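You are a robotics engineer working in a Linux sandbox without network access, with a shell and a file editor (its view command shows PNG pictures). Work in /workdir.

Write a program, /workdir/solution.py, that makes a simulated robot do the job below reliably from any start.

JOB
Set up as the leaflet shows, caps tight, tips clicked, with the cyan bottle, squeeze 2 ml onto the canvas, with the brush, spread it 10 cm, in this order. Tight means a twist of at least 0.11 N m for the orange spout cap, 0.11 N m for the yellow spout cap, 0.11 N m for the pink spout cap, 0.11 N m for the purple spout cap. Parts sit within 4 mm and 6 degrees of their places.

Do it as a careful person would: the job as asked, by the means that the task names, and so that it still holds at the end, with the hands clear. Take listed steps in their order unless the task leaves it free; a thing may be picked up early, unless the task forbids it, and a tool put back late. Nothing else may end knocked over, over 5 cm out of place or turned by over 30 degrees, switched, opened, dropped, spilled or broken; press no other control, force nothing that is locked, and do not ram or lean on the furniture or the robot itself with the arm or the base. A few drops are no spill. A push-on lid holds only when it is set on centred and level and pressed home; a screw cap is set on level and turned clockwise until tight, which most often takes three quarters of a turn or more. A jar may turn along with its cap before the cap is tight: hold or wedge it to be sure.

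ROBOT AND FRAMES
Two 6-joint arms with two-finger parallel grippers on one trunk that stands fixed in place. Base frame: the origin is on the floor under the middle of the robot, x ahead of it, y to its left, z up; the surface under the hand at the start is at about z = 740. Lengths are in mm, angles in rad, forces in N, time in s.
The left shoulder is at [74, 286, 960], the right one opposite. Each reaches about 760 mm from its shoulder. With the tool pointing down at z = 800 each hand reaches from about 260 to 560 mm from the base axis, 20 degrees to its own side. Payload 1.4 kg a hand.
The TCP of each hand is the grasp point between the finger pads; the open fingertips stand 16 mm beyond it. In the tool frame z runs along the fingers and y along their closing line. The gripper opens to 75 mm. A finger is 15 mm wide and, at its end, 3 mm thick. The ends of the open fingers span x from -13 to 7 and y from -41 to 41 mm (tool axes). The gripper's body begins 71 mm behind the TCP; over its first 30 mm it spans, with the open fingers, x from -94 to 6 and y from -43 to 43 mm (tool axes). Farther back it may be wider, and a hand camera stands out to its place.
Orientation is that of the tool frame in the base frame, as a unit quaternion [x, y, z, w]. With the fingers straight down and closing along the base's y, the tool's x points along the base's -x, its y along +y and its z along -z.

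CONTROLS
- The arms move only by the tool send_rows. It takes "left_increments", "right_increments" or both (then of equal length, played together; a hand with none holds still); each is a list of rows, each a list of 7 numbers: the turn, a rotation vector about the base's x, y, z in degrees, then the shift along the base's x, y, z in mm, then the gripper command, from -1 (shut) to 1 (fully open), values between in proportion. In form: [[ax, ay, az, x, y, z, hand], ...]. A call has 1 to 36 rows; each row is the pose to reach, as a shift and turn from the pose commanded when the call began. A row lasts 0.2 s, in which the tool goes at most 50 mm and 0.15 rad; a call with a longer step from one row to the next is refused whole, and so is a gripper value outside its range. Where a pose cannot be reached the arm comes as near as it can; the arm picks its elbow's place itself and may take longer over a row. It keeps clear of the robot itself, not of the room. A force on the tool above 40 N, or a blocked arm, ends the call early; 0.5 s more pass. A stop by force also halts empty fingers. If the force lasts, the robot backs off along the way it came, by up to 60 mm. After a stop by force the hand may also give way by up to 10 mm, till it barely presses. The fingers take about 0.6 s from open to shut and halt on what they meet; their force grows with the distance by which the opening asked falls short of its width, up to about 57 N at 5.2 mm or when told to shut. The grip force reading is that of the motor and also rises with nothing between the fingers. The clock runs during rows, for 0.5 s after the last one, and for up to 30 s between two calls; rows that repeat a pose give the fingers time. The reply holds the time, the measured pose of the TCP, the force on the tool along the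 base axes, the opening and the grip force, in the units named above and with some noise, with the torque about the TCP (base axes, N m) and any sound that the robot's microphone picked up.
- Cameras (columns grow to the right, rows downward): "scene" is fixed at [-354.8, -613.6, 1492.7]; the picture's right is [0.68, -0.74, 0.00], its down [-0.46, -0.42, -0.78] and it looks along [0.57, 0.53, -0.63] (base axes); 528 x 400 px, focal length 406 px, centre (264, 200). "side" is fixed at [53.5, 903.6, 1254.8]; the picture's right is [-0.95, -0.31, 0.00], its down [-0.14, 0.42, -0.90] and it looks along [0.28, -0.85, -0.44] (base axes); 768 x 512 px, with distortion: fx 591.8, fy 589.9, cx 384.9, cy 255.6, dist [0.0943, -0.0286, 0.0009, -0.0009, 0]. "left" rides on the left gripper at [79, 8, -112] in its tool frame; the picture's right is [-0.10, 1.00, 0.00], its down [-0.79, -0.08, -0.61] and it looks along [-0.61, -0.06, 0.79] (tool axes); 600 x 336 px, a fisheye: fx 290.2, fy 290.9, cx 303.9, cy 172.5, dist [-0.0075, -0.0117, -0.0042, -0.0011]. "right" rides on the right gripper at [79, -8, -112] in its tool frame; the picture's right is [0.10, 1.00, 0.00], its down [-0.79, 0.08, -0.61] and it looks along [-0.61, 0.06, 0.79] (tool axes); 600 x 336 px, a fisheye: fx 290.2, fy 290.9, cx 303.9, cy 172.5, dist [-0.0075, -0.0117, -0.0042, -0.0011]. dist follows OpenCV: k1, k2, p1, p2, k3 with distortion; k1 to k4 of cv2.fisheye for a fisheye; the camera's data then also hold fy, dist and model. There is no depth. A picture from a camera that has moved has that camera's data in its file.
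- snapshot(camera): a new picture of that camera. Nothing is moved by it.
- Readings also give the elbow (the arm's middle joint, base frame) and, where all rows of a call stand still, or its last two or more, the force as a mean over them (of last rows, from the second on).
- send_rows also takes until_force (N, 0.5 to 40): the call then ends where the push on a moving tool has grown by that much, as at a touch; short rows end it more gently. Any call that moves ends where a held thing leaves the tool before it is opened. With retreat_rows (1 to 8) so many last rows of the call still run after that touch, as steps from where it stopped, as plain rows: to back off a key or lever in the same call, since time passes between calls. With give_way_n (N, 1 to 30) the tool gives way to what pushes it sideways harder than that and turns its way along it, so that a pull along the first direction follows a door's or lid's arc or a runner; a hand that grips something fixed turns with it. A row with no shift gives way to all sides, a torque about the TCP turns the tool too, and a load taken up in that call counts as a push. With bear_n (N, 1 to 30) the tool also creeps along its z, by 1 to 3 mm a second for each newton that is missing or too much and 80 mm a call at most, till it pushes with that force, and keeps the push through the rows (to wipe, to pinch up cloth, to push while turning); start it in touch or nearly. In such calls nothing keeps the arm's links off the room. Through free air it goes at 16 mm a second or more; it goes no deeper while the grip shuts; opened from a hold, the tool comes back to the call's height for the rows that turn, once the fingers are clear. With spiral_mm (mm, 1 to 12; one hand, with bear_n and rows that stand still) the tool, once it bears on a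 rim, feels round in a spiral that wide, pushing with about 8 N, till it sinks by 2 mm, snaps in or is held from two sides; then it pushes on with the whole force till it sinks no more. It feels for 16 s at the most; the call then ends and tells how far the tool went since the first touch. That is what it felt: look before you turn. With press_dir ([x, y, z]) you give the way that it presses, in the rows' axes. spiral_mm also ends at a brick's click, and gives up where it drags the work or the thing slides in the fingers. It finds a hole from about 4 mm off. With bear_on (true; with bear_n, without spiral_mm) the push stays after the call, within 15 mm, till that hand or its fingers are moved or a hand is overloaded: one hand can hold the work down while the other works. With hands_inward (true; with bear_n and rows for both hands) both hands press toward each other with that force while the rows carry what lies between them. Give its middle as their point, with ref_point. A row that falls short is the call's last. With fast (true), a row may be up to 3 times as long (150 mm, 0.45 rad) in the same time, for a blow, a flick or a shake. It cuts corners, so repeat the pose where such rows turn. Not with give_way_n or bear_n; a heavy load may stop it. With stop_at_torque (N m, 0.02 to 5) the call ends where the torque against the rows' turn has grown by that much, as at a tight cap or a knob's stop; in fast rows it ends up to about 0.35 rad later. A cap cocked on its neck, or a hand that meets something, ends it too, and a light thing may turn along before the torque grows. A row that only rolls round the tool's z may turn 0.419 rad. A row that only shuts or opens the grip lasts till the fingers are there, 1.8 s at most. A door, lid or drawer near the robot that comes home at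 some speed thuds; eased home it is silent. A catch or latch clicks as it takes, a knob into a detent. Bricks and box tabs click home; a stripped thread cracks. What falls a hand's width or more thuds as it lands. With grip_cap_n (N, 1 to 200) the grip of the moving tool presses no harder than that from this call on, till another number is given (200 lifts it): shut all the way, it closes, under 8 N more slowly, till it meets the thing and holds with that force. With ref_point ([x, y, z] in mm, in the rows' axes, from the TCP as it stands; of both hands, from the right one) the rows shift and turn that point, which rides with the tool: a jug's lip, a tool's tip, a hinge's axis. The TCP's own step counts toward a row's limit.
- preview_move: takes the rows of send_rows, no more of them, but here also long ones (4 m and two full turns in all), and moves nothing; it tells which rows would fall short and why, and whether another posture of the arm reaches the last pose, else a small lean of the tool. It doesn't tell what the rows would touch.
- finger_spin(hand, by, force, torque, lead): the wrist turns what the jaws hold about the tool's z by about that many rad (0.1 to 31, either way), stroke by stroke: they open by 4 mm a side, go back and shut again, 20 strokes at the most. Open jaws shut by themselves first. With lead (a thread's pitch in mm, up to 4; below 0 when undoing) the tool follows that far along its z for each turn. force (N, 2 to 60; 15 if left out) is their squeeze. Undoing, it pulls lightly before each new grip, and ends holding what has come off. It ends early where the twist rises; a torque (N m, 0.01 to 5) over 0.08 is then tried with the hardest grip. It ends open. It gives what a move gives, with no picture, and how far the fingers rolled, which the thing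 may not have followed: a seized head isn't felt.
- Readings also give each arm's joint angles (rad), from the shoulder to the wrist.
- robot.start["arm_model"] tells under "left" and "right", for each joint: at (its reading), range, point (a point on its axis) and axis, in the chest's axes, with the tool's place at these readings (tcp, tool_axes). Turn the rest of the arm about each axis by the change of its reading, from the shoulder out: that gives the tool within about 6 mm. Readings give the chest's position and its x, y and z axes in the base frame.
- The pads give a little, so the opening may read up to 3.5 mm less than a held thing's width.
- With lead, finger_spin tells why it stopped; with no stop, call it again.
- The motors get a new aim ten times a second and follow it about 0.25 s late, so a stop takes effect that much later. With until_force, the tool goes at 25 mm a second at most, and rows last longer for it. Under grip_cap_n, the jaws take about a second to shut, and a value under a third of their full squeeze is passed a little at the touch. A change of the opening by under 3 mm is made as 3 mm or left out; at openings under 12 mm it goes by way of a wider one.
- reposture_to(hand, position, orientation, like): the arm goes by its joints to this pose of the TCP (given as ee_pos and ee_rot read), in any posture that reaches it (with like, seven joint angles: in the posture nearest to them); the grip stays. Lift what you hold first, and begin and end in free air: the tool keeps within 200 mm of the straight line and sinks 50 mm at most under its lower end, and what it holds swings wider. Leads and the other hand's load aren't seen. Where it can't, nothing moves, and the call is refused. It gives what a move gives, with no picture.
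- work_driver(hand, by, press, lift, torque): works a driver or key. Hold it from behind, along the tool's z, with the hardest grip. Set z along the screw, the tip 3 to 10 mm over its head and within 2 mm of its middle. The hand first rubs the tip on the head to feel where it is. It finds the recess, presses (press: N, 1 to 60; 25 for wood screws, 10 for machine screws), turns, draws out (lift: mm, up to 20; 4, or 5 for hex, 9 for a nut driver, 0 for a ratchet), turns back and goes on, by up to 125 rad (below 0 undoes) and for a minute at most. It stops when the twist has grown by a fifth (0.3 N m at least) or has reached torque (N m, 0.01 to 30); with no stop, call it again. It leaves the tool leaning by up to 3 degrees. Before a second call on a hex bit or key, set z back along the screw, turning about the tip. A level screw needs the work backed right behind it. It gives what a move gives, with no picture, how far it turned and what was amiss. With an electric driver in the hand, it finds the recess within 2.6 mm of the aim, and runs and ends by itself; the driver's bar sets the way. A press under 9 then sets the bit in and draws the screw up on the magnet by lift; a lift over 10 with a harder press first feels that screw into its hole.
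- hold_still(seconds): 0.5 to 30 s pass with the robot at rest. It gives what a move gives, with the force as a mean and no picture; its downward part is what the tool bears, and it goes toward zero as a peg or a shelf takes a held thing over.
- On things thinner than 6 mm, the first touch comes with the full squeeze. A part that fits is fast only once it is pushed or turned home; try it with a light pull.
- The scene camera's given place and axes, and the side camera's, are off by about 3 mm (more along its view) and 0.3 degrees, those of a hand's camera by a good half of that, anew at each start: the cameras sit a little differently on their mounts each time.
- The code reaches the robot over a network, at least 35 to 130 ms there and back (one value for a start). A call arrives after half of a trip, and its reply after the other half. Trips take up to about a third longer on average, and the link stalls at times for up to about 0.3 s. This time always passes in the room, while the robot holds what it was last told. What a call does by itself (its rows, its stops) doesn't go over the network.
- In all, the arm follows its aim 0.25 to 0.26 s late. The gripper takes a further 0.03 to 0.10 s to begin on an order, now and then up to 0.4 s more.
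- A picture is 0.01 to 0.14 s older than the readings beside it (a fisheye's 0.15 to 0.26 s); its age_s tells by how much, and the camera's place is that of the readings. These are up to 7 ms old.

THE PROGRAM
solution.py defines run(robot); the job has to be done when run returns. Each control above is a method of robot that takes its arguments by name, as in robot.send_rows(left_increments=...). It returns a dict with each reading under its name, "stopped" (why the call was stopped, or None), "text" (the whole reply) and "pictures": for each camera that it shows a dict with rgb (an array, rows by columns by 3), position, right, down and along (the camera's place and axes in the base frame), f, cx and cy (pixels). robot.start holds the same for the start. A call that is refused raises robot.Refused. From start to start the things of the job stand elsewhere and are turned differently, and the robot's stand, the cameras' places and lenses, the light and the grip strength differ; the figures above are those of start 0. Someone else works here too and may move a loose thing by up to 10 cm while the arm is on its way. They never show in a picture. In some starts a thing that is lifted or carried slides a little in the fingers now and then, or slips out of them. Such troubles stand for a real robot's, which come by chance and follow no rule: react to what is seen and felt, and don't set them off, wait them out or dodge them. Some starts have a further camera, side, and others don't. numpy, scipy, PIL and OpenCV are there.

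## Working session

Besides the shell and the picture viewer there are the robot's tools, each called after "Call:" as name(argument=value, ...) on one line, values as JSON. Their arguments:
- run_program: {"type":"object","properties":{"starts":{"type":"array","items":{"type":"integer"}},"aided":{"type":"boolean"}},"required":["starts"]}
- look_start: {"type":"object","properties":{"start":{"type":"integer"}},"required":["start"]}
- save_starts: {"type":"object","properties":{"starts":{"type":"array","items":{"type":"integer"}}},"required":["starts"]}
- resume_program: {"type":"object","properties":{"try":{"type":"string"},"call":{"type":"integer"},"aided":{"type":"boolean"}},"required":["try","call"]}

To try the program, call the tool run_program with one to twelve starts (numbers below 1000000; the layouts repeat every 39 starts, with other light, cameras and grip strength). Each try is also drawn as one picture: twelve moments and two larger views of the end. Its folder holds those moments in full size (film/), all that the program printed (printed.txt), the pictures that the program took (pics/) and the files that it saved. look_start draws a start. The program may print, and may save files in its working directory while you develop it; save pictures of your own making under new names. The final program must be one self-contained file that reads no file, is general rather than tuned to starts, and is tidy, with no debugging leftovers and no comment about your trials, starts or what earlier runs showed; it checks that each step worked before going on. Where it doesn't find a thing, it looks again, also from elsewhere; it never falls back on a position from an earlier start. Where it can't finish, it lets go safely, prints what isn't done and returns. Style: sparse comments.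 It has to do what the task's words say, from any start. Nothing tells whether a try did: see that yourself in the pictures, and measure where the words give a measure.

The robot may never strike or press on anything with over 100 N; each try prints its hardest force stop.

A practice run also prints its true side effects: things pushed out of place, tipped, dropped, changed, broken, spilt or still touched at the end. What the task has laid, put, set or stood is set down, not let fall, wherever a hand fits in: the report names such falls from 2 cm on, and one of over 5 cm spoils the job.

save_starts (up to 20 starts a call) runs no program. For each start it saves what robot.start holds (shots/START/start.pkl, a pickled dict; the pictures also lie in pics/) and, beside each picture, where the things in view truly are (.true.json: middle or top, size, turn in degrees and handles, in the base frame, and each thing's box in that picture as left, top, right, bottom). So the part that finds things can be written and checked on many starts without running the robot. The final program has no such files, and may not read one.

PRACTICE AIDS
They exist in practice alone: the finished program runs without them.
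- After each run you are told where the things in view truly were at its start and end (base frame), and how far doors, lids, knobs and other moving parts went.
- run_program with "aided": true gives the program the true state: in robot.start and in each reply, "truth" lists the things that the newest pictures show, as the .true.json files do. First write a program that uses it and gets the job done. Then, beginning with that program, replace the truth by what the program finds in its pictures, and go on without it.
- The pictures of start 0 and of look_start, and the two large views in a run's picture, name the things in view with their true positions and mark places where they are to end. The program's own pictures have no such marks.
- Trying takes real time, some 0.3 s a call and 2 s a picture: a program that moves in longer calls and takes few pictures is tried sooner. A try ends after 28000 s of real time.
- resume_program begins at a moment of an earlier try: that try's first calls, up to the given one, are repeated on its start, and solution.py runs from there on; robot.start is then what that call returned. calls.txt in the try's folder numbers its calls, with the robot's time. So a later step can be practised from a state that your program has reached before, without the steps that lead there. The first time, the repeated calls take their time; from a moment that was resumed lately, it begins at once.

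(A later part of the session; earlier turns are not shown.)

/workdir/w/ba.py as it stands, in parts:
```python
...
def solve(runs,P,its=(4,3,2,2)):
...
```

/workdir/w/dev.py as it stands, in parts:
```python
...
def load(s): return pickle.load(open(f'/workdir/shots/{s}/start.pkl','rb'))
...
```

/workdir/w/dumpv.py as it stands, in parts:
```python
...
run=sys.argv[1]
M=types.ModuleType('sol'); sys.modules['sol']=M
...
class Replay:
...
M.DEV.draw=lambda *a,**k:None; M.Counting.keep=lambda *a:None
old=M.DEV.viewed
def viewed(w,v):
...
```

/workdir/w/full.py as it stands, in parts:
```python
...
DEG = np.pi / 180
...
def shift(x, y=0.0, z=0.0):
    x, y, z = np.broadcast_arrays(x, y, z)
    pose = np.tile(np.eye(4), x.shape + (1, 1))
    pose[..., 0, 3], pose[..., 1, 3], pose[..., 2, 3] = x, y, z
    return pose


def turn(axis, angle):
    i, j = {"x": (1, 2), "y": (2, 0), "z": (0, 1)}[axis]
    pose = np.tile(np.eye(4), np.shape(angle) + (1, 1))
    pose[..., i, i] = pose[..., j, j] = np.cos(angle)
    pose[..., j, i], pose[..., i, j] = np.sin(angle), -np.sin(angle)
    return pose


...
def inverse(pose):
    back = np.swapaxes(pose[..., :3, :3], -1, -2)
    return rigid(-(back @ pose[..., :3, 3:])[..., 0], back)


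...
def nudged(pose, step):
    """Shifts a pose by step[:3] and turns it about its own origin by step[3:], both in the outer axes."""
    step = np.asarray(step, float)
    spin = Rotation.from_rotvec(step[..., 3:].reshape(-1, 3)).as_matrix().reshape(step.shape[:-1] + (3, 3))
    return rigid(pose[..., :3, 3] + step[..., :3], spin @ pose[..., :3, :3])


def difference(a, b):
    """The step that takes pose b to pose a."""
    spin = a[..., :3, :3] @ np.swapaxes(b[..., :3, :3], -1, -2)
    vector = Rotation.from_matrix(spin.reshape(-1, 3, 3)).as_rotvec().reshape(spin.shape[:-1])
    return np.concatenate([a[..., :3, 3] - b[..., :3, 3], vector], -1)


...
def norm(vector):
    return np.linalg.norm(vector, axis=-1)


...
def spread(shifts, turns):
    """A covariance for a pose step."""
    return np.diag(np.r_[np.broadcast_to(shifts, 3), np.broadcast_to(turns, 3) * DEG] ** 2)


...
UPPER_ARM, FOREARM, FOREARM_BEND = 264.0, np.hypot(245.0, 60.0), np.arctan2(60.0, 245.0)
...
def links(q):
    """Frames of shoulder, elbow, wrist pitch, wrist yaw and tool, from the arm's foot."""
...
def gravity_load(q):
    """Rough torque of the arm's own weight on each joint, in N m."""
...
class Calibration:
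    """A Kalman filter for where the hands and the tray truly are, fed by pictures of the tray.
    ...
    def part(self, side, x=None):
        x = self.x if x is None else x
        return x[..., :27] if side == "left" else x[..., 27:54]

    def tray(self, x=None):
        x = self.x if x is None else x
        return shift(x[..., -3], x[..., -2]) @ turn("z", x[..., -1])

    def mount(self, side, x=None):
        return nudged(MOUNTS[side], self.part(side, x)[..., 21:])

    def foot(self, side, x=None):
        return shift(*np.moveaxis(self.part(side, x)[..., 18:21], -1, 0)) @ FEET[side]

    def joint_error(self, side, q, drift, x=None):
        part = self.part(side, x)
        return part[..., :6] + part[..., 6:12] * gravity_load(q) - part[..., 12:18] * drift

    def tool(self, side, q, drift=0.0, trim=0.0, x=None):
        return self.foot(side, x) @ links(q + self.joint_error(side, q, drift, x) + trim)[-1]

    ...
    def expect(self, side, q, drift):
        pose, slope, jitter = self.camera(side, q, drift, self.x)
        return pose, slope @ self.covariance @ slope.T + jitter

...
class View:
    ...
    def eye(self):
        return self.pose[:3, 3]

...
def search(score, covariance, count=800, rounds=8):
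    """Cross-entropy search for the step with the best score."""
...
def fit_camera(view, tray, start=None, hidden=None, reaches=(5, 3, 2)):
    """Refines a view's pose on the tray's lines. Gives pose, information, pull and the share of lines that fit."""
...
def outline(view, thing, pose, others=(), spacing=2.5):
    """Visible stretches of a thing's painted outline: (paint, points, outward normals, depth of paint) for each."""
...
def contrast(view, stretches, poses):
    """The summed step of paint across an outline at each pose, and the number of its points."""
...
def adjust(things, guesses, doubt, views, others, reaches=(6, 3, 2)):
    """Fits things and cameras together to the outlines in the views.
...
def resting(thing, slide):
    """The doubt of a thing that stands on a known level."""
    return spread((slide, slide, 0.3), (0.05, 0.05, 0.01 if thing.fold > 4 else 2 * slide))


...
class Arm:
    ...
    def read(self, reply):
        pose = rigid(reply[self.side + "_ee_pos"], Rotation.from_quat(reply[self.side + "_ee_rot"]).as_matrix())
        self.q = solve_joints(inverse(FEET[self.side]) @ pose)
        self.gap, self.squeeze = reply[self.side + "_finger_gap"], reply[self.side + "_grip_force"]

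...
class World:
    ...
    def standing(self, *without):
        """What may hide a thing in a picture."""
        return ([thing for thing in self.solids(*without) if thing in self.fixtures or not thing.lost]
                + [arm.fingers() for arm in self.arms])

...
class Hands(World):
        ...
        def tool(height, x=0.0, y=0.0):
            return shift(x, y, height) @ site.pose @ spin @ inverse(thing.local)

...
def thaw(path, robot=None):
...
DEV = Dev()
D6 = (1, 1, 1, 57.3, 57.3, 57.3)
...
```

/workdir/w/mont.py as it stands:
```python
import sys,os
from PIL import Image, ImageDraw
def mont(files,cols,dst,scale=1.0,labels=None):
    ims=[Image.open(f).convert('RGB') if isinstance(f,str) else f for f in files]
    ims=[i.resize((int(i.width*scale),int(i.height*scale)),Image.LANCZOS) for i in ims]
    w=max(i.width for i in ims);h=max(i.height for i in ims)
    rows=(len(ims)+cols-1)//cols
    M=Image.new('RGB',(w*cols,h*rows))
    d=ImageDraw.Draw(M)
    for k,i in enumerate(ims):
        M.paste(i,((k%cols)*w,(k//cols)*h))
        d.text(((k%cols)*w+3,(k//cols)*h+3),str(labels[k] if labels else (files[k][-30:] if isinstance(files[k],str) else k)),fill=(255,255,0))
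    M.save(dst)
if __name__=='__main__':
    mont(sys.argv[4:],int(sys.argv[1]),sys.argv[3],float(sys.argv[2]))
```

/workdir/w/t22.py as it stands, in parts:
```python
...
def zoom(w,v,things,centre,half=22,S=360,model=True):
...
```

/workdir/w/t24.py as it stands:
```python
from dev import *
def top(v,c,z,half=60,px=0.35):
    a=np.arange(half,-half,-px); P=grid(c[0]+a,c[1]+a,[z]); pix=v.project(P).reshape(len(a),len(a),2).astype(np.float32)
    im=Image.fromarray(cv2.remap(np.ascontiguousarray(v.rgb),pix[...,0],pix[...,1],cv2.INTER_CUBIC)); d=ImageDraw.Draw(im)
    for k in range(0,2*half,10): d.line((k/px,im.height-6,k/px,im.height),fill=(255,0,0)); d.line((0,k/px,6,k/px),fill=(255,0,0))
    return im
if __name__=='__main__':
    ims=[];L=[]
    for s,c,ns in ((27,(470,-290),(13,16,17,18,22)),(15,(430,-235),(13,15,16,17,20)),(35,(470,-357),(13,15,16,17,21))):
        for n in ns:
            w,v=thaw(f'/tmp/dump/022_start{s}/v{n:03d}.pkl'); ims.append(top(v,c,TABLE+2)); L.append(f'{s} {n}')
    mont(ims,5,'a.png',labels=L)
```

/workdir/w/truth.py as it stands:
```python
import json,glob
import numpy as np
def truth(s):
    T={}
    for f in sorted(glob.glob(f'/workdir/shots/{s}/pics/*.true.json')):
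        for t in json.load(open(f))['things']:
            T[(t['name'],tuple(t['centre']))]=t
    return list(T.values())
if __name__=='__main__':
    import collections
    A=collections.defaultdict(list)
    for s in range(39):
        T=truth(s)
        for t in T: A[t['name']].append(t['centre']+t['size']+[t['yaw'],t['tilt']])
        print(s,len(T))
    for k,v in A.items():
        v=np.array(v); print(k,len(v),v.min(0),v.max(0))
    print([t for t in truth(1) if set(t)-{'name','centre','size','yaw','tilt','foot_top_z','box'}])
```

View /workdir/w/a.png

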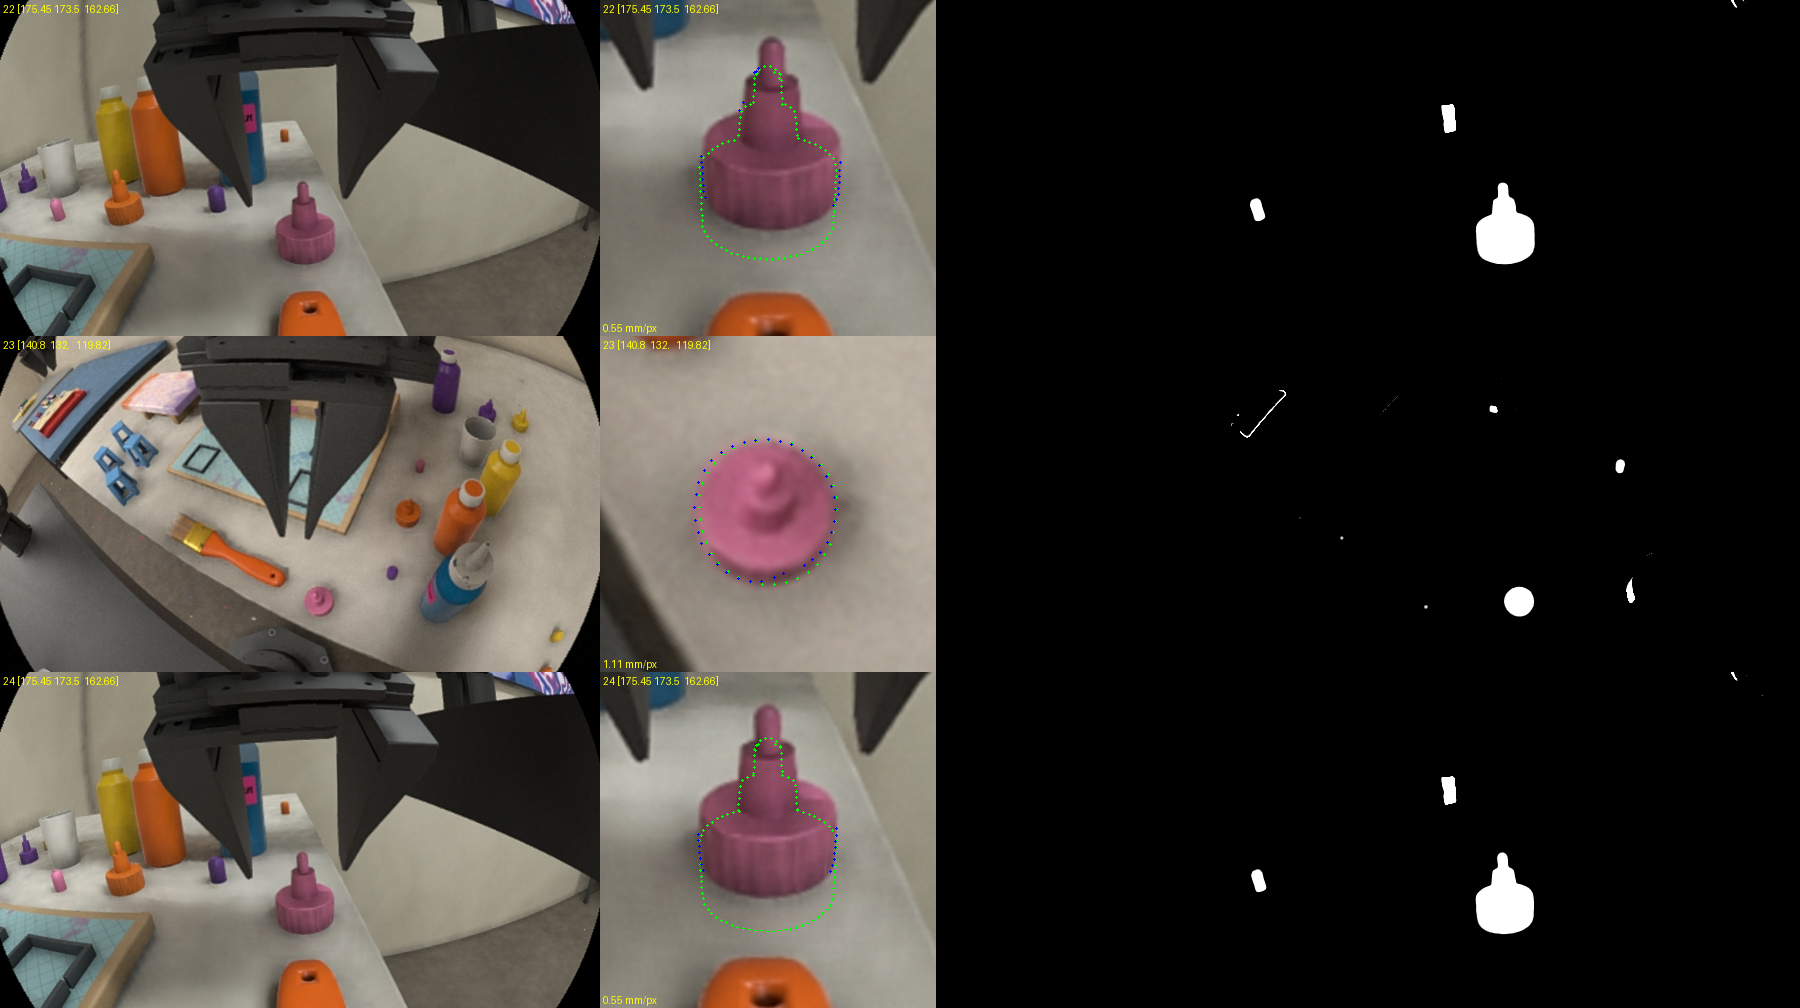

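```bash
cd /workdir/w; cat > t28.py <<'E'
from t24 import *
from t22 import zoom
for n in (22,24,26):
    w,v=thaw(f'/tmp/dump/023_start6/v{n:03d}.pkl'); t=w.caps[2]
    pose,doubt=w.calibration.expect('left',v.q,v.drift)
    print('q',v.q,'doubt',np.sqrt(doubt.diagonal())*D6, 'eye',v.eye)
    things=[t for t in w.things if t.carrier is None and t.local is not None and norm(t.pose[:3,3]-v.eye)<450 and t.kind!='canvas']
    others=w.standing()
    S=[(t,outline(v,t,t.pose,others)) for t in things]
    def score(x):
        cams=nudged(pose,x); tot=0;cnt=0
        for t,s in S:
            a,b=contrast(v,s,v.pose@inverse(cams)@t.pose); tot=tot+a; cnt+=b
        return tot/cnt
    st=search(score,doubt+spread(4,1)); print('search',st*D6,score(st[None]),score(0*st[None]))
    v.pose=nudged(pose,st)
    P,C=adjust(things,[t.pose for t in things],block_diag(*[resting(t,1.5) for t in things],spread(4,1)),[v],others)
    print('fit',difference(P[-1],pose)*D6,np.sqrt(C.diagonal()[-6:])*D6)
    for t,p in zip(things,P): print('   ',t.name,difference(p,t.pose)[:3])
    f=fit_camera(v,w.tray.pose,P[-1]); print(f and (difference(f[0],pose)*D6,f[3]))
print(w.calibration.part('left')[:18]/DEG,w.calibration.part('left')[18:])
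E
python t28.py; grep "view \|tray " ../runs/023_start6/log.txt | head -42 | cut -c1-150
```

```text
q [-1.14  0.75  1.64  0.1  -0.25  0.3 ] doubt [1.67 2.36 1.04 0.18 0.15 0.2 ] eye [265.21 -44.18 835.38]
search [ 1.46  2.07 -3.6   0.78  0.03 -0.27] [0.92] [0.46]
fit [ 2.19  1.55 -4.82  0.67 -0.1  -0.35] [1.13 0.88 0.65 0.13 0.1  0.22]
    brush [-0.14 -0.08  0.11]
    riser [0. 0. 0.]
    riser [0. 0. 0.]
    riser [0. 0. 0.]
    cyan bottle [ 0.29 -1.32  0.16]
    orange bottle [-0.94  1.19 -0.16]
    yellow bottle [-0.51  0.03 -0.07]
    purple bottle [-0.15 -0.32  0.01]
    drip cup [0. 0. 0.]
    orange cap [-0.17  0.16 -0.01]
    pink cap [ 0.45  0.03 -0.02]
    orange tip [ 0.32 -0.01  0.01]
    yellow tip [0. 0. 0.]
    pink tip [-0.35 -0.02 -0.02]
    purple tip [ 1.09  0.4  -0.  ]
None
q [-1.14  0.74  1.65  0.09 -0.25  0.29] doubt [1.66 2.36 1.05 0.18 0.15 0.19] eye [264.99 -42.07 835.37]
search [ 0.49  2.46 -4.54  0.8  -0.01 -0.2 ] [0.93] [0.43]
fit [ 1.49  1.59 -5.77  0.65 -0.11 -0.3 ] [1.12 0.88 0.64 0.12 0.1  0.21]
    brush [0.12 0.12 0.12]
    riser [0. 0. 0.]
    riser [0. 0. 0.]
    riser [0. 0. 0.]
    cyan bottle [ 0.11 -1.35  0.16]
    orange bottle [-0.91  1.14 -0.14]
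    yellow bottle [-0.53  0.16 -0.08]
    purple bottle [-0.02 -0.2   0.02]
    drip cup [0. 0. 0.]
    orange cap [-0.29  0.23 -0.08]
    pink cap [ 0.78 -0.5   0.02]
    orange tip [ 0.14 -0.14  0.04]
    yellow tip [0. 0. 0.]
    pink tip [-0.33  0.18 -0.04]
    purple tip [ 0.79  0.48 -0.02]
None
q [-1.14  0.74  1.65  0.1  -0.25  0.3 ] doubt [1.65 2.33 1.04 0.18 0.15 0.19] eye [265.8  -43.11 837.46]
search [-0.24  2.11 -4.47  0.97  0.17 -0.23] [0.92] [0.39]
fit [ 0.44  1.18 -5.92  0.83  0.01 -0.28] [1.15 0.88 0.66 0.13 0.1  0.22]
    brush [0.04 0.16 0.11]
    riser [0. 0. 0.]
    riser [0. 0. 0.]
    riser [0. 0. 0.]
    cyan bottle [ 0.15 -1.3   0.15]
    orange bottle [-1.    1.18 -0.15]
    yellow bottle [-0.44  0.1  -0.06]
    purple bottle [-0.08 -0.25  0.02]
    drip cup [0. 0. 0.]
    orange cap [-0.29  0.21 -0.02]
    pink cap [ 0.56 -0.22 -0.02]
    orange tip [ 0.28  0.05 -0.01]
    yellow tip [0. 0. 0.]
    pink tip [-0.26 -0.06 -0.01]
    purple tip [ 0.95  0.26 -0.  ]
None
[ 0.8  -0.46  0.14  1.96 -0.14  3.31  0.    0.03  0.1   0.49  0.24  0.1   0.07 -0.02  0.01  0.    0.02  0.05] [ 4.92 -2.15 -0.44 -0.27 -0.64  0.15  0.   -0.    0.  ]
[4 t10 c1] tray 0 0.35 5.73 [  32.74 -167.94    7.14    3.19    1.63   -0.71]
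[4 t10 c1] tray 4 0.35 5.60 [  32.46 -167.69    6.39    3.16    1.53   -0.75]
[4 t10 c1] tray 50 0.31 6.69 [  34.15 -175.88    8.95    4.5     1.93   -0.52]
[4 t10 c1] view 1 left - tray [450.  50.   0.]
[6 t13 c1] tray 0 0.14 12.76 [ 16.3  252.02  -6.82  -1.29  -2.62   7.39]
[6 t13 c1] tray 4 0.12 40.23 [175.54 511.34  -9.78  -2.95   2.04  -5.9 ]
[6 t13 c2] tray 50 0.08 14.91 [-115.1   176.42   -8.93    0.6    -6.87   20.64]
[6 t13 c2] view 2 left - tray [450.  50.   0.]
[8 t16 c2] tray 0 0.98 1.28 [26.87 54.61  4.04 -1.36  1.2  -2.88]
[8 t16 c2] view 3 left placed tray [430.38   1.83   1.4 ]
[10 t20 c2] tray 0 0.96 4.92 [ 2.05  3.98  1.06  1.   -0.29  0.38]
[10 t20 c2] view 4 left placed tray [419.68   0.64  -0.11]
[12 t24 c2] tray 0 0.96 4.06 [-0.16  1.42 -0.23  0.35  0.03  0.04]
[12 t24 c2] view 5 left placed tray [417.72   0.68  -0.25]
[15 t30 c2] tray 0 1.00 4.50 [-14.84   7.37  -3.63  -1.25  -3.26   0.24]
[15 t30 c2] view 6 right placed tray [425.63   1.42   0.31]
[17 t33 c2] tray 0 1.00 7.99 [-0.83 -0.61  1.18  0.52 -0.33 -0.14]
[17 t33 c2] view 7 right placed tray [426.6    2.26   0.55]
[19 t36 c2] tray 0 0.97 19.60 [ 2.3   0.2  -0.43  0.73 -0.33  0.14]
[19 t36 c2] view 8 right placed tray [425.12   1.89   0.35]
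[21 t38 c2] tray 0 0.95 4.68 [-0.26  0.5   0.74  0.24 -0.21 -0.08]
[21 t38 c2] view 9 right placed tray [424.9    1.66   0.31]
[23 t42 c2] tray 0 0.93 1.46 [-0.92  0.12  0.04 -0.14  0.14  0.01]
[23 t42 c2] view 10 right placed tray [425.02   1.81   0.32]
[25 t45 c2] tray 0 0.96 5.02 [ 0.35  0.21 -0.73 -0.25 -0.14 -0.02]
[25 t45 c2] view 11 right placed tray [425.14   1.72   0.34]
[28 t81 c51] view 12 right - tray [425.14   1.72   0.34]
[35 t100 c51] tray 0 0.87 2.13 [ 1.03 -0.66  2.14  0.02 -0.25 -0.09]
[35 t100 c51] view 13 left placed tray [424.76   2.14   0.43]
[36 t100 c51] tray 0 0.91 1.30 [ 0.28  0.28  0.07 -0.05 -0.14  0.1 ]
[36 t100 c51] view 14 right placed tray [424.84   2.12   0.44]
[38 t104 c51] tray 0 0.86 0.64 [ 0.18 -0.14  0.28  0.06 -0.03 -0.08]
[38 t104 c51] view 15 left placed tray [424.77   2.22   0.45]
[39 t104 c52] tray 0 0.93 2.13 [ 0.17 -0.17  0.26 -0.15 -0.11  0.11]
[39 t104 c52] view 16 right placed tray [424.85   2.19   0.46]
[44 t112 c52] tray 0 0.87 0.42 [ 0.14 -0.31  0.12  0.05 -0.01 -0.05]
[44 t112 c52] view 17 left placed tray [424.81   2.35   0.49]
[45 t112 c52] tray 0 0.89 1.92 [ 0.14  0.34  0.32 -0.06 -0.14  0.15]
[45 t112 c52] view 18 right placed tray [424.91   2.27   0.46]
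[48 t124 c55] view 19 right - tray [424.91   2.27   0.46]
[54 t140 c55] tray 0 0.98 2.61 [ 0.1  -0.41 -0.82 -0.17  0.17 -0.06]
[54 t140 c55] view 20 right placed tray [424.98   2.58   0.46]
```

```bash
cd /workdir/w; cat > dumpl.py <<'E'
"""replay a run with its own code and dump the tray sightings"""
import sys,os,pickle,types,cv2
exec(open('/workdir/w/dumpv.py').read().split("old=M.DEV.viewed")[0])
S=[]; old=M.Calibration.learn; ol=M.Calibration.loosen_tray
def learn(self,side,q,drift,pose,information,pull):
    w=getattr(M.DEV,'world',None); held=w and w.arms[side=='right'].held
    S.append(dict(side=side,q=q,drift=drift+0*q,pose=pose,info=information,pull=pull,tray=self.tray(),call=M.DEV.calls,held=held and held.kind)); return old(self,side,q,drift,pose,information,pull)
M.Calibration.learn=learn
for k in ('both','patch'): 
    if k=='patch': setattr(M.DEV,k,lambda *a:None)
try: M.run(Replay())
except BaseException as e: print(run,'ended',repr(e))
pickle.dump(S,open(f'/tmp/dump/{run}.sight','wb')); print(run,len(S))
E
ls ../runs | grep "^02[13]_\|^013\|^022" | xargs -P 2 -n 1 python dumpl.py 2>&1 | tail -40
```

```text
013_start1 42
013_start0 43
013_start2 ended Failed('the riser is no longer there')
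013_start2 21
021_start0 47
021_start1 ended Failed('the pink tip does not go into its place')
021_start1 44
021_start2 62
021_start27 ended Failed('the orange tip does not go into its place')
021_start27 33
021_start5 ended Failed('the purple tip does not go into its place')
021_start5 39
021_start6 ended Failed('a place is out of reach')
021_start6 38
022_start0 15
022_start1 12
022_start15 17
022_start27 12
022_start35 16
022_start6 19
023_start1 ended Failed('the fingers missed the brush')
023_start1 51
023_start15 38
023_start23 ended Failed('the riser does not go into its place')
023_start23 50
023_start27 39
023_start5 39
023_start6 ended Failed('the pink cap is not in its place')
023_start6 21
```

```bash
cd /workdir/w; cat > t29.py <<'E'
from dev import *
from scipy.optimize import minimize
def frames(q):
    f0=turn('z',q[0]); s=f0@shift(20.); f1=s@turn('y',q[1]); e=f1@shift(0.,0,UPPER_ARM); f2=e@turn('y',q[2]-np.pi/2); p=f2@shift(245.,0,60); f3=p@turn('y',q[3]); y=f3@shift(74.); f4=y@turn('z',q[4]); f5=f4@turn('x',q[5])
    return [np.eye(4),f0,f1,f2,f3,f4,f5]
AX=[2,1,1,1,2,0]
def features(side,q,drift,cam,cal,held):
    F=[cal.foot(side)@f for f in frames(q)]; out={}
    def rot(k,a): w=F[k][:3,a]; return np.r_[np.cross(w,cam[:3,3]-F[k][:3,3]),w]*DEG
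    def tr(k,a): return np.r_[F[k][:3,a],0,0,0]
    g=gravity_load(q)
    for j in range(6):
        J=rot(j+1,AX[j]); out[f'off{j}']=J; out[f'play{j}']=J*drift[j]; out[f'scale{j}']=J*q[j]; out[f'sq{j}']=J*(q[j]-(0,.5,1.6,.5,0,0)[j])**2
        if j: out[f'sag{j}']=J*g[j]; out[f'sgn{j}']=J*np.tanh(g[j]/0.05)
        if j: out[f'held{j}']=J*(held in('bottle','canvas','squeeze bottle'))*np.cross(cam[:3,3]-F[j+1][:3,3],(0,0,-1e-3))@F[j+1][:3,AX[j]] if False else J*((held in('bottle','canvas','squeeze bottle'))*float(np.cross(cam[:3,3]-F[j+1][:3,3],(0,0,-1e-3))@F[j+1][:3,AX[j]]))
    for a in range(3): out[f'foot{a}']=tr(0,a)
    for k in range(0,6):
        for a in range(3):
            if k==0 and a<2 or k and a!=AX[k-1]: out[f'tw{k}{"xyz"[a]}']=rot(k,a)
    out['len1']=tr(1,0); out['len1y']=tr(1,1); out['len2']=tr(2,2); out['len3']=tr(3,0); out['len4']=tr(4,0)
    T=cal.foot(side)@links(q)[-1]
    for a in range(3): out[f'cam{a}']=np.r_[T[:3,a],0,0,0]; out[f'camr{a}']=np.r_[0,0,0,T[:3,a]*DEG]
    return out,np.array([rot(j+1,AX[j]) for j in range(6)]).T
D=[]
for f in sorted(glob.glob('/tmp/dump/*.sight')):
    S=pickle.load(open(f,'rb')); cal=Calibration()
    for rnd in range(2):
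        cal.covariance=np.diag(cal.SCALE**2)
        for s in S: 
            P=cal.tray()@inverse(s['tray']); cal.learn(s['side'],s['q'],s['drift'],P@s['pose'],s['info'],s['pull'])
    rows=[]
    for s in S:
        cam=cal.tool(s['side'],s['q'],s['drift'])@cal.mount(s['side']); m=cal.tray()@inverse(s['tray'])@s['pose']
        I=s['info']+np.linalg.inv(spread(30,5)); R=np.linalg.inv(I); r=difference(m,cam)-R@s['pull']
        ft,J=features(s['side'],s['q']+cal.joint_error(s['side'],s['q'],s['drift']),s['drift'],cam,cal,s['held']); part=cal.part(s['side'])
        # add back what the fit has explained
        for j in range(6):
            r=r+ft[f'off{j}']*part[j]/DEG-ft[f'play{j}']*part[12+j]/DEG+(ft[f'sag{j}']*part[6+j]/DEG if j else 0)
        for a in range(3): r=r+ft[f'foot{a}']*part[18+a]+ft[f'cam{a}']*part[21+a]+ft[f'camr{a}']*part[24+a]/DEG
        tr=np.array([[1,0,0,0,0,0],[0,1,0,0,0,0],np.r_[np.cross((0,0,1),cam[:3,3]-cal.tray()[:3,3]),0,0,1]*DEG]).T
        rows.append(dict(side=s['side'],r=r,R=R,ft=ft,J=J,tr=tr,call=s['call'],q=s['q']))
    D.append((f,rows))
pickle.dump(D,open('/tmp/dump/lin.pkl','wb'))
E
python t29.py; cat > t30.py <<'E'
import pickle,numpy as np,sys
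from scipy.linalg import block_diag,cho_factor,cho_solve
np.set_printoptions(precision=2,suppress=True,linewidth=170)
D=pickle.load(open('/tmp/dump/lin.pkl','rb')); names=list(D[0][1][0]['ft']); n=len(names)
runs=[]
for f,rows in D:
    N=len(rows); y=np.concatenate([r['r'] for r in rows]); A=np.zeros((6*N,2,n))
    for i,r in enumerate(rows): A[6*i:6*i+6,int(r['side']=='right')]=np.array([r['ft'][k] for k in names]).T
    T=np.vstack([r['tr'] for r in rows]); t=np.repeat([max(r['call']-26,0) for r in rows],6)
    base=block_diag(*[r['R'] for r in rows])+T@np.diag([70,90,3.])**2@T.T; walk=(T@np.diag([1,1,.04])@T.T)*np.minimum.outer(t,t)
    jit=[block_diag(*[np.outer(r['J'][:,j],r['J'][:,j]) for r in rows]) for j in range(6)]
    iso=[np.kron(np.eye(N),np.diag([1,1,1,0,0,0.])),np.kron(np.eye(N),np.diag([0,0,0,1,1,1.])*(np.pi/180)**2)]
    runs.append((y,A,base,[walk]+jit+iso))
def fit(use,iters=60):
    idx=[names.index(k) for k in use]; v=np.array([4. if k[:3]=='off' else 30. if k[:4]=='foot' else 1 if k[:3] in('len','cam') else .03 for k in use]); h=np.r_[.003,np.full(6,.005),.09,.0016]; mu=np.zeros(len(idx))
    for it in range(iters):
        L=0; num=np.zeros(len(v)); den=num.copy(); hn=np.zeros(9); hd=hn.copy(); H=np.eye(len(v))*1e-2; b=np.zeros(len(v))
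        for y,A,base,K in runs:
            B=A[:,:,idx]; M=B.sum(1); C=base+sum(a*k for a,k in zip(h,K))+sum((B[:,s]*v)@B[:,s].T for s in(0,1))
            c=cho_factor(C); Ci=cho_solve(c,np.eye(len(y))); r=y-M@mu; al=Ci@r; L+=-.5*r@al-np.log(np.diag(c[0])).sum()
            for s in(0,1): num+=(B[:,s].T@al)**2; den+=((Ci@B[:,s])*B[:,s]).sum(0)
            hn+=[al@k@al for k in K]; hd+=[(Ci*k).sum() for k in K]; H+=M.T@Ci@M; b+=M.T@Ci@y
        mu=np.linalg.solve(H,b); v=v*(num/(den+1e-12)+1e-6)**.8; h*=(hn/hd)**.7
    return L,mu,np.sqrt(v),np.sqrt(h),np.sqrt(np.linalg.inv(H).diagonal())
base=[k for k in names if k[:3] in('off','pla','sag','foo','cam')]
def show(use,it=25):
    L,mu,s,h,e=fit(use,it); print('L',L,'walk/jit',h); print('  '.join(f'{k}={m:.2f}({ee:.2f})±{ss:.2f}' for k,m,ss,ee in zip(use,mu,s,e)),flush=True)
if __name__=='__main__':
    show(base); show(names)
E
time python t30.py
```

```text
L 7721.137546072392 walk/jit [1.12 0.06 0.02 0.04 0.   0.16 0.01 0.3  0.05]
off0=0.46(0.24)±0.34  play0=-0.08(0.01)±0.00  off1=-0.49(0.06)±0.00  play1=-0.01(0.01)±0.03  sag1=0.05(0.00)±0.02  off2=0.08(0.14)±0.42  play2=-0.00(0.01)±0.02  sag2=0.07(0.02)±0.05  off3=0.23(0.30)±1.87  play3=0.02(0.01)±0.04  sag3=0.42(0.03)±0.11  off4=-0.48(0.21)±1.37  play4=-0.07(0.02)±0.07  sag4=0.84(0.18)±0.77  off5=-0.60(1.48)±1.96  play5=-0.02(0.01)±0.02  sag5=12.41(4.39)±22.31  foot0=0.01(8.38)±8.31  foot1=-0.49(8.92)±2.75  foot2=-0.77(0.54)±1.66  cam0=-0.04(0.22)±1.20  camr0=-0.10(0.03)±0.17  cam1=-0.30(3.12)±0.20  camr1=-0.23(0.02)±0.08  cam2=-0.22(0.27)±1.04  camr2=-0.44(1.45)±0.59
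L 8985.02028323202 walk/jit [1.09 0.02 0.01 0.02 0.01 0.   0.   0.1  0.  ]
off0=0.53(0.24)±0.32  play0=-0.13(0.01)±0.00  scale0=0.02(0.02)±0.00  sq0=-0.05(0.03)±0.16  off1=-0.31(8.09)±0.31  play1=-0.02(0.00)±0.01  scale1=0.01(0.37)±0.03  sq1=0.09(0.10)±0.04  sag1=0.08(0.03)±0.00  sgn1=-0.31(8.09)±0.03  held1=-0.07(0.14)±0.00  off2=0.19(7.07)±0.39  play2=-0.01(0.00)±0.01  scale2=0.20(0.18)±0.02  sq2=-0.05(0.03)±0.04  sag2=-0.04(0.05)±0.00  sgn2=0.19(7.07)±0.03  held2=0.32(0.28)±0.00  off3=0.15(0.38)±1.85  play3=-0.00(0.00)±0.00  scale3=0.12(0.16)±0.02  sq3=-0.04(0.03)±0.00  sag3=0.30(0.12)±0.04  sgn3=0.11(0.01)±0.01  held3=0.31(0.89)±0.00  off4=-0.38(5.22)±1.37  play4=-0.03(0.00)±0.00  scale4=-0.12(0.11)±0.07  sq4=0.08(0.05)±0.00  sag4=0.48(0.25)±0.03  sgn4=0.02(0.02)±0.02  held4=0.03(2.03)±0.00  off5=-0.77(7.10)±1.96  play5=-0.01(0.01)±0.00  scale5=-0.07(0.02)±0.00  sq5=-0.01(0.01)±0.00  sag5=-4.92(9.42)±0.02  sgn5=0.24(0.50)±0.02  held5=-1.99(1.17)±0.00  foot0=0.20(8.38)±8.55  foot1=-0.52(8.92)±2.69  foot2=-1.81(2.86)±0.87  tw0x=0.08(0.02)±0.14  tw0y=-0.84(0.06)±0.36  tw1x=-0.02(0.05)±0.00  tw1y=0.33(7.85)±0.03  tw2x=0.02(0.03)±0.02  tw2z=-0.01(0.03)±0.06  tw3x=0.02(0.05)±0.16  tw3z=0.02(0.03)±0.00  tw4x=0.02(0.03)±0.02  tw4z=-0.20(5.22)±0.02  tw5x=-0.77(7.10)±0.17  tw5y=0.08(0.04)±0.00  len1=2.30(1.23)±0.09  len1y=0.14(6.75)±0.01  len2=-1.75(0.85)±0.35  len3=-1.31(0.82)±0.00  len4=-0.58(0.35)±0.24  cam0=0.29(0.19)±0.94  camr0=-0.08(0.03)±0.13  cam1=1.78(2.43)±0.20  camr1=-0.10(0.02)±0.10  cam2=-0.11(0.37)±1.69  camr2=0.53(1.13)±0.42
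real	0m22.969s
user	0m44.990s
sys	0m0.072s
```

```bash
cd /workdir/w; cat > t31.py <<'E'
import os; os.environ['OMP_NUM_THREADS']=os.environ['OPENBLAS_NUM_THREADS']='1'
from t30 import *
core=['off0','off1','off2','off3','off4','off5','foot0','foot1','foot2','cam0','cam1','cam2','camr0','camr1','camr2','tw0y','tw0x']
def score(use):
    return fit(use,9)[0]
from multiprocessing import Pool
use=list(core); pool=Pool(2); cur=score(use); print(cur)
cand=[k for k in names if k not in use and k not in('sgn1','sgn2','tw1y','len1y','tw4z')]
for step in range(9):
    L=pool.map(score,[use+[k] for k in cand]); o=np.argsort(L)[::-1]; print([(cand[i],round(L[i]-cur,1)) for i in o[:6]],flush=True)
    if L[o[0]]-cur<6: break
    use.append(cand[o[0]]); gains=np.array(L)-cur; cur=L[o[0]]; cand=[cand[i] for i in o[1:max(14,len(o)*2//3)]]
show(use,40)
E
time python t31.py
```

```text
7879.977158802867
[('sag3', np.float64(311.2)), ('sgn3', np.float64(280.3)), ('sag1', np.float64(246.6)), ('sq3', np.float64(168.1)), ('scale1', np.float64(165.9)), ('sag2', np.float64(160.5))]
[('sag1', np.float64(184.5)), ('sgn4', np.float64(175.1)), ('sag4', np.float64(167.6)), ('scale4', np.float64(154.2)), ('scale1', np.float64(153.0)), ('play0', np.float64(146.5))]
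[('sgn4', np.float64(177.7)), ('sag4', np.float64(175.8)), ('scale4', np.float64(156.6)), ('play0', np.float64(118.6)), ('play4', np.float64(101.1)), ('sgn3', np.float64(88.5))]
[('play0', np.float64(114.4)), ('sgn3', np.float64(89.2)), ('sag4', np.float64(16.2)), ('tw3x', np.float64(15.6)), ('play4', np.float64(13.8)), ('scale4', np.float64(12.9))]
[('sgn3', np.float64(111.6)), ('tw3x', np.float64(17.6)), ('play4', np.float64(16.3)), ('scale3', np.float64(14.5)), ('scale2', np.float64(14.2)), ('sag4', np.float64(13.7))]
[('tw3x', np.float64(18.6)), ('sag4', np.float64(15.6)), ('play4', np.float64(14.6)), ('scale4', np.float64(13.3)), ('play2', np.float64(6.1)), ('sq4', np.float64(5.0))]
[('sag4', np.float64(15.9)), ('scale4', np.float64(15.2)), ('play4', np.float64(14.3)), ('play2', np.float64(5.7)), ('sq4', np.float64(4.8)), ('scale0', np.float64(4.8))]
[('play4', np.float64(21.5)), ('play2', np.float64(5.4)), ('scale0', np.float64(4.8)), ('scale4', np.float64(1.4)), ('tw2z', np.float64(1.3)), ('sq4', np.float64(1.2))]
[('play2', np.float64(5.5)), ('scale0', np.float64(4.3)), ('sq4', np.float64(1.8)), ('scale4', np.float64(1.4)), ('len3', np.float64(1.2)), ('tw2z', np.float64(1.1))]
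L 8878.048756900696 walk/jit [1.09 0.04 0.02 0.03 0.01 0.   0.   0.08 0.  ]
off0=0.52(0.24)±0.35  off1=0.13(0.07)±0.30  off2=0.43(0.09)±0.41  off3=0.26(0.30)±1.87  off4=-0.56(0.21)±1.38  off5=-1.30(1.20)±1.95  foot0=0.21(8.38)±8.52  foot1=-0.52(8.92)±2.56  foot2=-1.99(0.41)±1.30  cam0=0.26(0.18)±0.97  cam1=1.24(2.49)±0.09  cam2=-0.34(0.31)±1.67  camr0=-0.09(0.02)±0.13  camr1=-0.11(0.02)±0.09  camr2=0.31(1.16)±0.40  tw0y=-0.83(0.06)±0.36  tw0x=0.08(0.02)±0.14  sag3=0.25(0.02)±0.04  sag1=0.04(0.00)±0.00  sgn4=0.04(0.02)±0.01  play0=-0.11(0.00)±0.00  sgn3=0.12(0.01)±0.01  tw3x=0.01(0.03)±0.15  sag4=0.69(0.12)±0.33  play4=-0.03(0.00)±0.00
real	1m23.845s
user	2m27.881s
sys	0m0.148s
```

```bash
cd /workdir/w; cat > t32.py <<'E'
from t30 import *
use='off0 off1 off2 off3 off4 off5 foot0 foot1 foot2 cam0 cam1 cam2 camr0 camr1 camr2 tw0y tw0x sag3 sag1 sgn4 play0 sgn3 tw3x sag4 play4'.split()
L,mu,s,h,e=fit(use,20); idx=[names.index(k) for k in use]; v=s**2; h=h**2
for (y,A,base,K),(f,rows) in zip(runs,D):
    B=A[:,:,idx]; C=base+sum(a*k for a,k in zip(h,K))+sum((B[:,i]*v)@B[:,i].T for i in(0,1)); al=np.linalg.solve(C,y-B.sum(1)@mu)
    x=[mu+v*(B[:,i].T@al) for i in(0,1)]
    print(f[10:-6].ljust(12),len(rows),'  '.join(f'{k} {x[0][use.index(k)]:5.2f} {x[1][use.index(k)]:5.2f}' for k in('tw0y','tw0x','off1','off2','off3','foot2','tw3x','camr0','cam2')))
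E
python t32.py
```

```text
013_start0   43 tw0y -0.79 -0.53  tw0x  0.39  0.22  off1  0.06  0.13  off2  0.52  0.60  off3  1.88  0.46  foot2 -3.32 -2.17  tw3x -0.09 -0.04  camr0 -0.26 -0.22  cam2 -0.96  1.14
013_start1   42 tw0y -0.23 -1.39  tw0x -0.09 -0.01  off1 -0.19  0.41  off2 -0.25  0.46  off3 -2.07 -0.51  foot2 -1.09 -2.19  tw3x -0.02  0.08  camr0 -0.05 -0.29  cam2 -1.29 -1.85
013_start2   21 tw0y -0.45 -0.63  tw0x -0.04  0.00  off1 -0.34  0.36  off2 -0.10  0.57  off3  0.18  0.19  foot2 -2.39 -2.94  tw3x -0.02 -0.04  camr0 -0.18 -0.07  cam2 -1.93 -0.36
021_start0   47 tw0y -0.81 -0.56  tw0x  0.31  0.14  off1  0.26 -0.02  off2  0.35  0.41  off3  1.91  0.69  foot2 -2.29 -2.59  tw3x -0.04  0.02  camr0 -0.23 -0.30  cam2  0.12  2.21
021_start1   44 tw0y -0.50 -1.48  tw0x -0.14 -0.01  off1  0.06  0.73  off2 -0.24  0.48  off3 -2.14 -0.69  foot2 -1.30 -2.17  tw3x  0.02 -0.06  camr0 -0.07 -0.23  cam2 -0.91 -3.19
021_start2   62 tw0y -0.50 -0.78  tw0x -0.06 -0.03  off1 -0.12 -0.05  off2  0.01  0.60  off3 -0.10  0.59  foot2 -0.69 -3.13  tw3x -0.06 -0.05  camr0 -0.16 -0.01  cam2 -1.80  2.71
021_start27  33 tw0y -0.89 -0.57  tw0x  0.24  0.06  off1  0.30 -0.12  off2  0.75  0.47  off3  3.38  0.78  foot2 -2.62 -2.72  tw3x -0.18 -0.00  camr0  0.01 -0.09  cam2 -1.01  2.00
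021_start5   39 tw0y -0.79 -0.96  tw0x  0.08 -0.02  off1 -0.01  0.19  off2  0.34  1.47  off3  0.65 -1.81  foot2 -1.56 -1.26  tw3x  0.46  0.56  camr0 -0.05  0.12  cam2 -1.30 -3.19
021_start6   38 tw0y -0.79 -1.02  tw0x  0.27  0.00  off1 -0.03 -0.03  off2  0.54  0.64  off3  2.28 -1.12  foot2 -1.58 -2.80  tw3x -0.02 -0.01  camr0  0.02 -0.14  cam2  0.92  1.14
022_start0   15 tw0y -0.76 -0.50  tw0x  0.36  0.17  off1  0.14  0.10  off2  0.53  0.58  off3  1.78  0.41  foot2 -2.12 -1.82  tw3x  0.01  0.01  camr0 -0.17 -0.25  cam2 -0.41  1.02
022_start1   12 tw0y -0.40 -1.50  tw0x -0.15  0.06  off1 -0.02  0.49  off2 -0.13  0.62  off3 -2.23 -0.59  foot2 -1.25 -2.50  tw3x  0.04 -0.03  camr0 -0.09 -0.27  cam2 -1.45 -3.05
022_start15  17 tw0y -1.31 -1.23  tw0x  0.15  0.04  off1  0.54  0.42  off2  0.09  0.13  off3 -0.79 -2.96  foot2 -2.25 -1.49  tw3x  0.05 -0.03  camr0  0.02  0.11  cam2 -1.28 -0.25
022_start27  12 tw0y -0.99 -0.71  tw0x  0.17  0.17  off1  0.23  0.06  off2  0.97  0.60  off3  3.37  0.57  foot2 -2.14 -2.11  tw3x -0.05 -0.07  camr0 -0.10 -0.11  cam2 -0.17  2.00
022_start35  16 tw0y -0.86 -0.55  tw0x -0.04  0.11  off1  0.21 -0.32  off2  0.82  0.37  off3  4.37 -0.66  foot2 -2.25 -2.25  tw3x -0.10  0.02  camr0 -0.11 -0.11  cam2 -1.77  0.23
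022_start6   19 tw0y -0.87 -1.17  tw0x  0.18 -0.01  off1  0.12  0.33  off2  0.47  0.70  off3  2.20 -1.24  foot2 -2.31 -1.35  tw3x  0.06  0.05  camr0  0.04 -0.14  cam2  0.02  0.95
023_start1   51 tw0y -0.31 -1.46  tw0x -0.07 -0.06  off1 -0.14  0.66  off2 -0.24  0.41  off3 -2.07 -0.63  foot2  0.38 -2.11  tw3x  0.02 -0.01  camr0 -0.08 -0.29  cam2  0.33 -3.08
023_start15  38 tw0y -1.48 -1.35  tw0x  0.15  0.01  off1  0.59  0.32  off2  0.25  0.61  off3 -0.90 -3.34  foot2 -2.30 -0.55  tw3x  0.01 -0.01  camr0  0.15  0.07  cam2 -1.07 -0.22
023_start23  50 tw0y -0.48 -0.25  tw0x  0.05  0.14  off1 -0.29 -0.38  off2  0.47  0.23  off3  3.77 -0.00  foot2 -1.07 -0.94  tw3x  0.02 -0.06  camr0 -0.07  0.05  cam2  0.46 -0.73
023_start27  39 tw0y -0.88 -0.65  tw0x  0.20  0.11  off1  0.08  0.08  off2  0.70  0.47  off3  3.70  0.64  foot2 -3.78 -2.53  tw3x -0.04 -0.00  camr0  0.03 -0.10  cam2 -0.31  1.82
023_start5   39 tw0y -0.98 -0.66  tw0x  0.07  0.08  off1  0.20  0.04  off2  0.39  0.17  off3  0.70 -0.64  foot2 -2.02 -2.77  tw3x -0.00 -0.06  camr0 -0.08  0.00  cam2 -1.77  0.01
023_start6   21 tw0y -0.93 -1.13  tw0x  0.14  0.02  off1  0.08  0.22  off2  0.61  0.54  off3  2.20 -1.16  foot2 -2.35 -2.54  tw3x  0.05 -0.07  camr0  0.02 -0.08  cam2  0.20  1.31
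```

```bash
cd /workdir/w; cat > t27.py <<'E'
from t24 import *
from t22 import zoom
ims=[];L=[]
for n in (38,39,40,41,42,45,46,51,52,53,54):
    try: w,v=thaw(f'/tmp/dump/023_start23/v{n:03d}.pkl')
    except Exception as e: continue
    t=w.arms[0].held or w.risers[1]; c=t.pose[:3,3]+(0,0,22)
    ims+=[zoom(w,v,[t],c,45,400)]; L+=[f'{n} {v.arm.side}']
mont(ims,4,'a.png',labels=L)
E
python t27.py; grep "entered\|PLACED\|plan " ../runs/023_start23/log.txt ../runs/023_start1/log.txt | cut -c1-200
```

```text
../runs/023_start23/log.txt:[26 t50 c44] plan riser 1.56 right direct 42.00
../runs/023_start23/log.txt:[40 t110 c45] entered 0 [3.25 1.51 4.91]
../runs/023_start23/log.txt:[45 t120 c46] entered 1.80 [5.53 0.65 4.74]
../runs/023_start23/log.txt:[53 t134 c46] entered 3.00 [-0.36  0.   -0.44]
../runs/023_start23/log.txt:[58 t138 c47] PLACED riser (np.float64(0.7748767890772976), np.float64(182.0)) [ 0.71 -0.86 -0.11  0.03  0.2  -0.97]
../runs/023_start23/log.txt:[58 t138 c47] plan riser 1.14 left direct 31.00
../runs/023_start23/log.txt:[72 t170 c48] entered 0 [ 0.68 -0.54  4.77]
../runs/023_start23/log.txt:[77 t180 c49] entered 1.80 [ 3.97 -2.16  5.58]
../runs/023_start23/log.txt:[82 t190 c49] entered 3.00 [ 5.21 -2.9   5.18]
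../runs/023_start23/log.txt:[87 t200 c50] entered 4.00 [ 0.14  0.43 -0.94]
../runs/023_start23/log.txt:[92 t204 c50] PLACED riser (np.float64(0.6876849794999147), np.float64(195.0)) [-0.05 -0.24 -0.1  -0.03 -0.1  -0.24]
../runs/023_start23/log.txt:[92 t204 c50] plan riser 2.68 left direct 50.00
../runs/023_start23/log.txt:[114 t252 c53] entered 0 [ 2.48 -2.69  7.68]
../runs/023_start23/log.txt:[122 t266 c54] entered 1.80 [ 0.05 -2.65  3.38]
../runs/023_start23/log.txt:[127 t276 c54] entered 3.00 [ 0.24 -1.38  3.44]
../runs/023_start23/log.txt:[132 t286 c55] entered 4.00 [-0.3  -2.48  4.23]
../runs/023_start1/log.txt:[26 t50 c41] plan riser 1.93 left direct 42.00
../runs/023_start1/log.txt:[40 t112 c43] entered 0 [ 0.33 -1.18 -0.21]
../runs/023_start1/log.txt:[45 t116 c44] PLACED riser (np.float64(0.7037662983555155), np.float64(194.0)) [ 0.35  0.02 -0.19  0.41  0.57  0.91]
../runs/023_start1/log.txt:[45 t116 c44] plan riser 0.65 left direct 24.00
../runs/023_start1/log.txt:[59 t147 c45] entered 0 [-0.04  0.07 -0.31]
../runs/023_start1/log.txt:[64 t150 c45] PLACED riser (np.float64(0.7959726031380471), np.float64(198.0)) [-0.16  0.59 -0.1   0.32  0.11 89.75]
../runs/023_start1/log.txt:[64 t150 c46] plan riser 1.19 left direct 31.00
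../runs/023_start1/log.txt:[82 t192 c48] entered 0 [ 0.42 -0.49 -0.23]
../runs/023_start1/log.txt:[87 t196 c48] PLACED riser (np.float64(0.759226221929897), np.float64(176.0)) [ 0.79 -0.33  1.76 -0.52  0.59  0.27]
../runs/023_start1/log.txt:[87 t196 c48] plan riser 0.41 left direct 8.00
../runs/023_start1/log.txt:[101 t224 c50] entered 0 [ 0.14 -0.62 -1.02]
../runs/023_start1/log.txt:[106 t228 c50] PLACED riser (np.float64(0.7619632152148655), np.float64(175.0)) [ 0.72 -0.81  0.29 -0.19  0.06 89.94]
../runs/023_start1/log.txt:[129 t279 c53] PLACED canvas [-0.85  0.09  0.    0.    0.    0.12]
```

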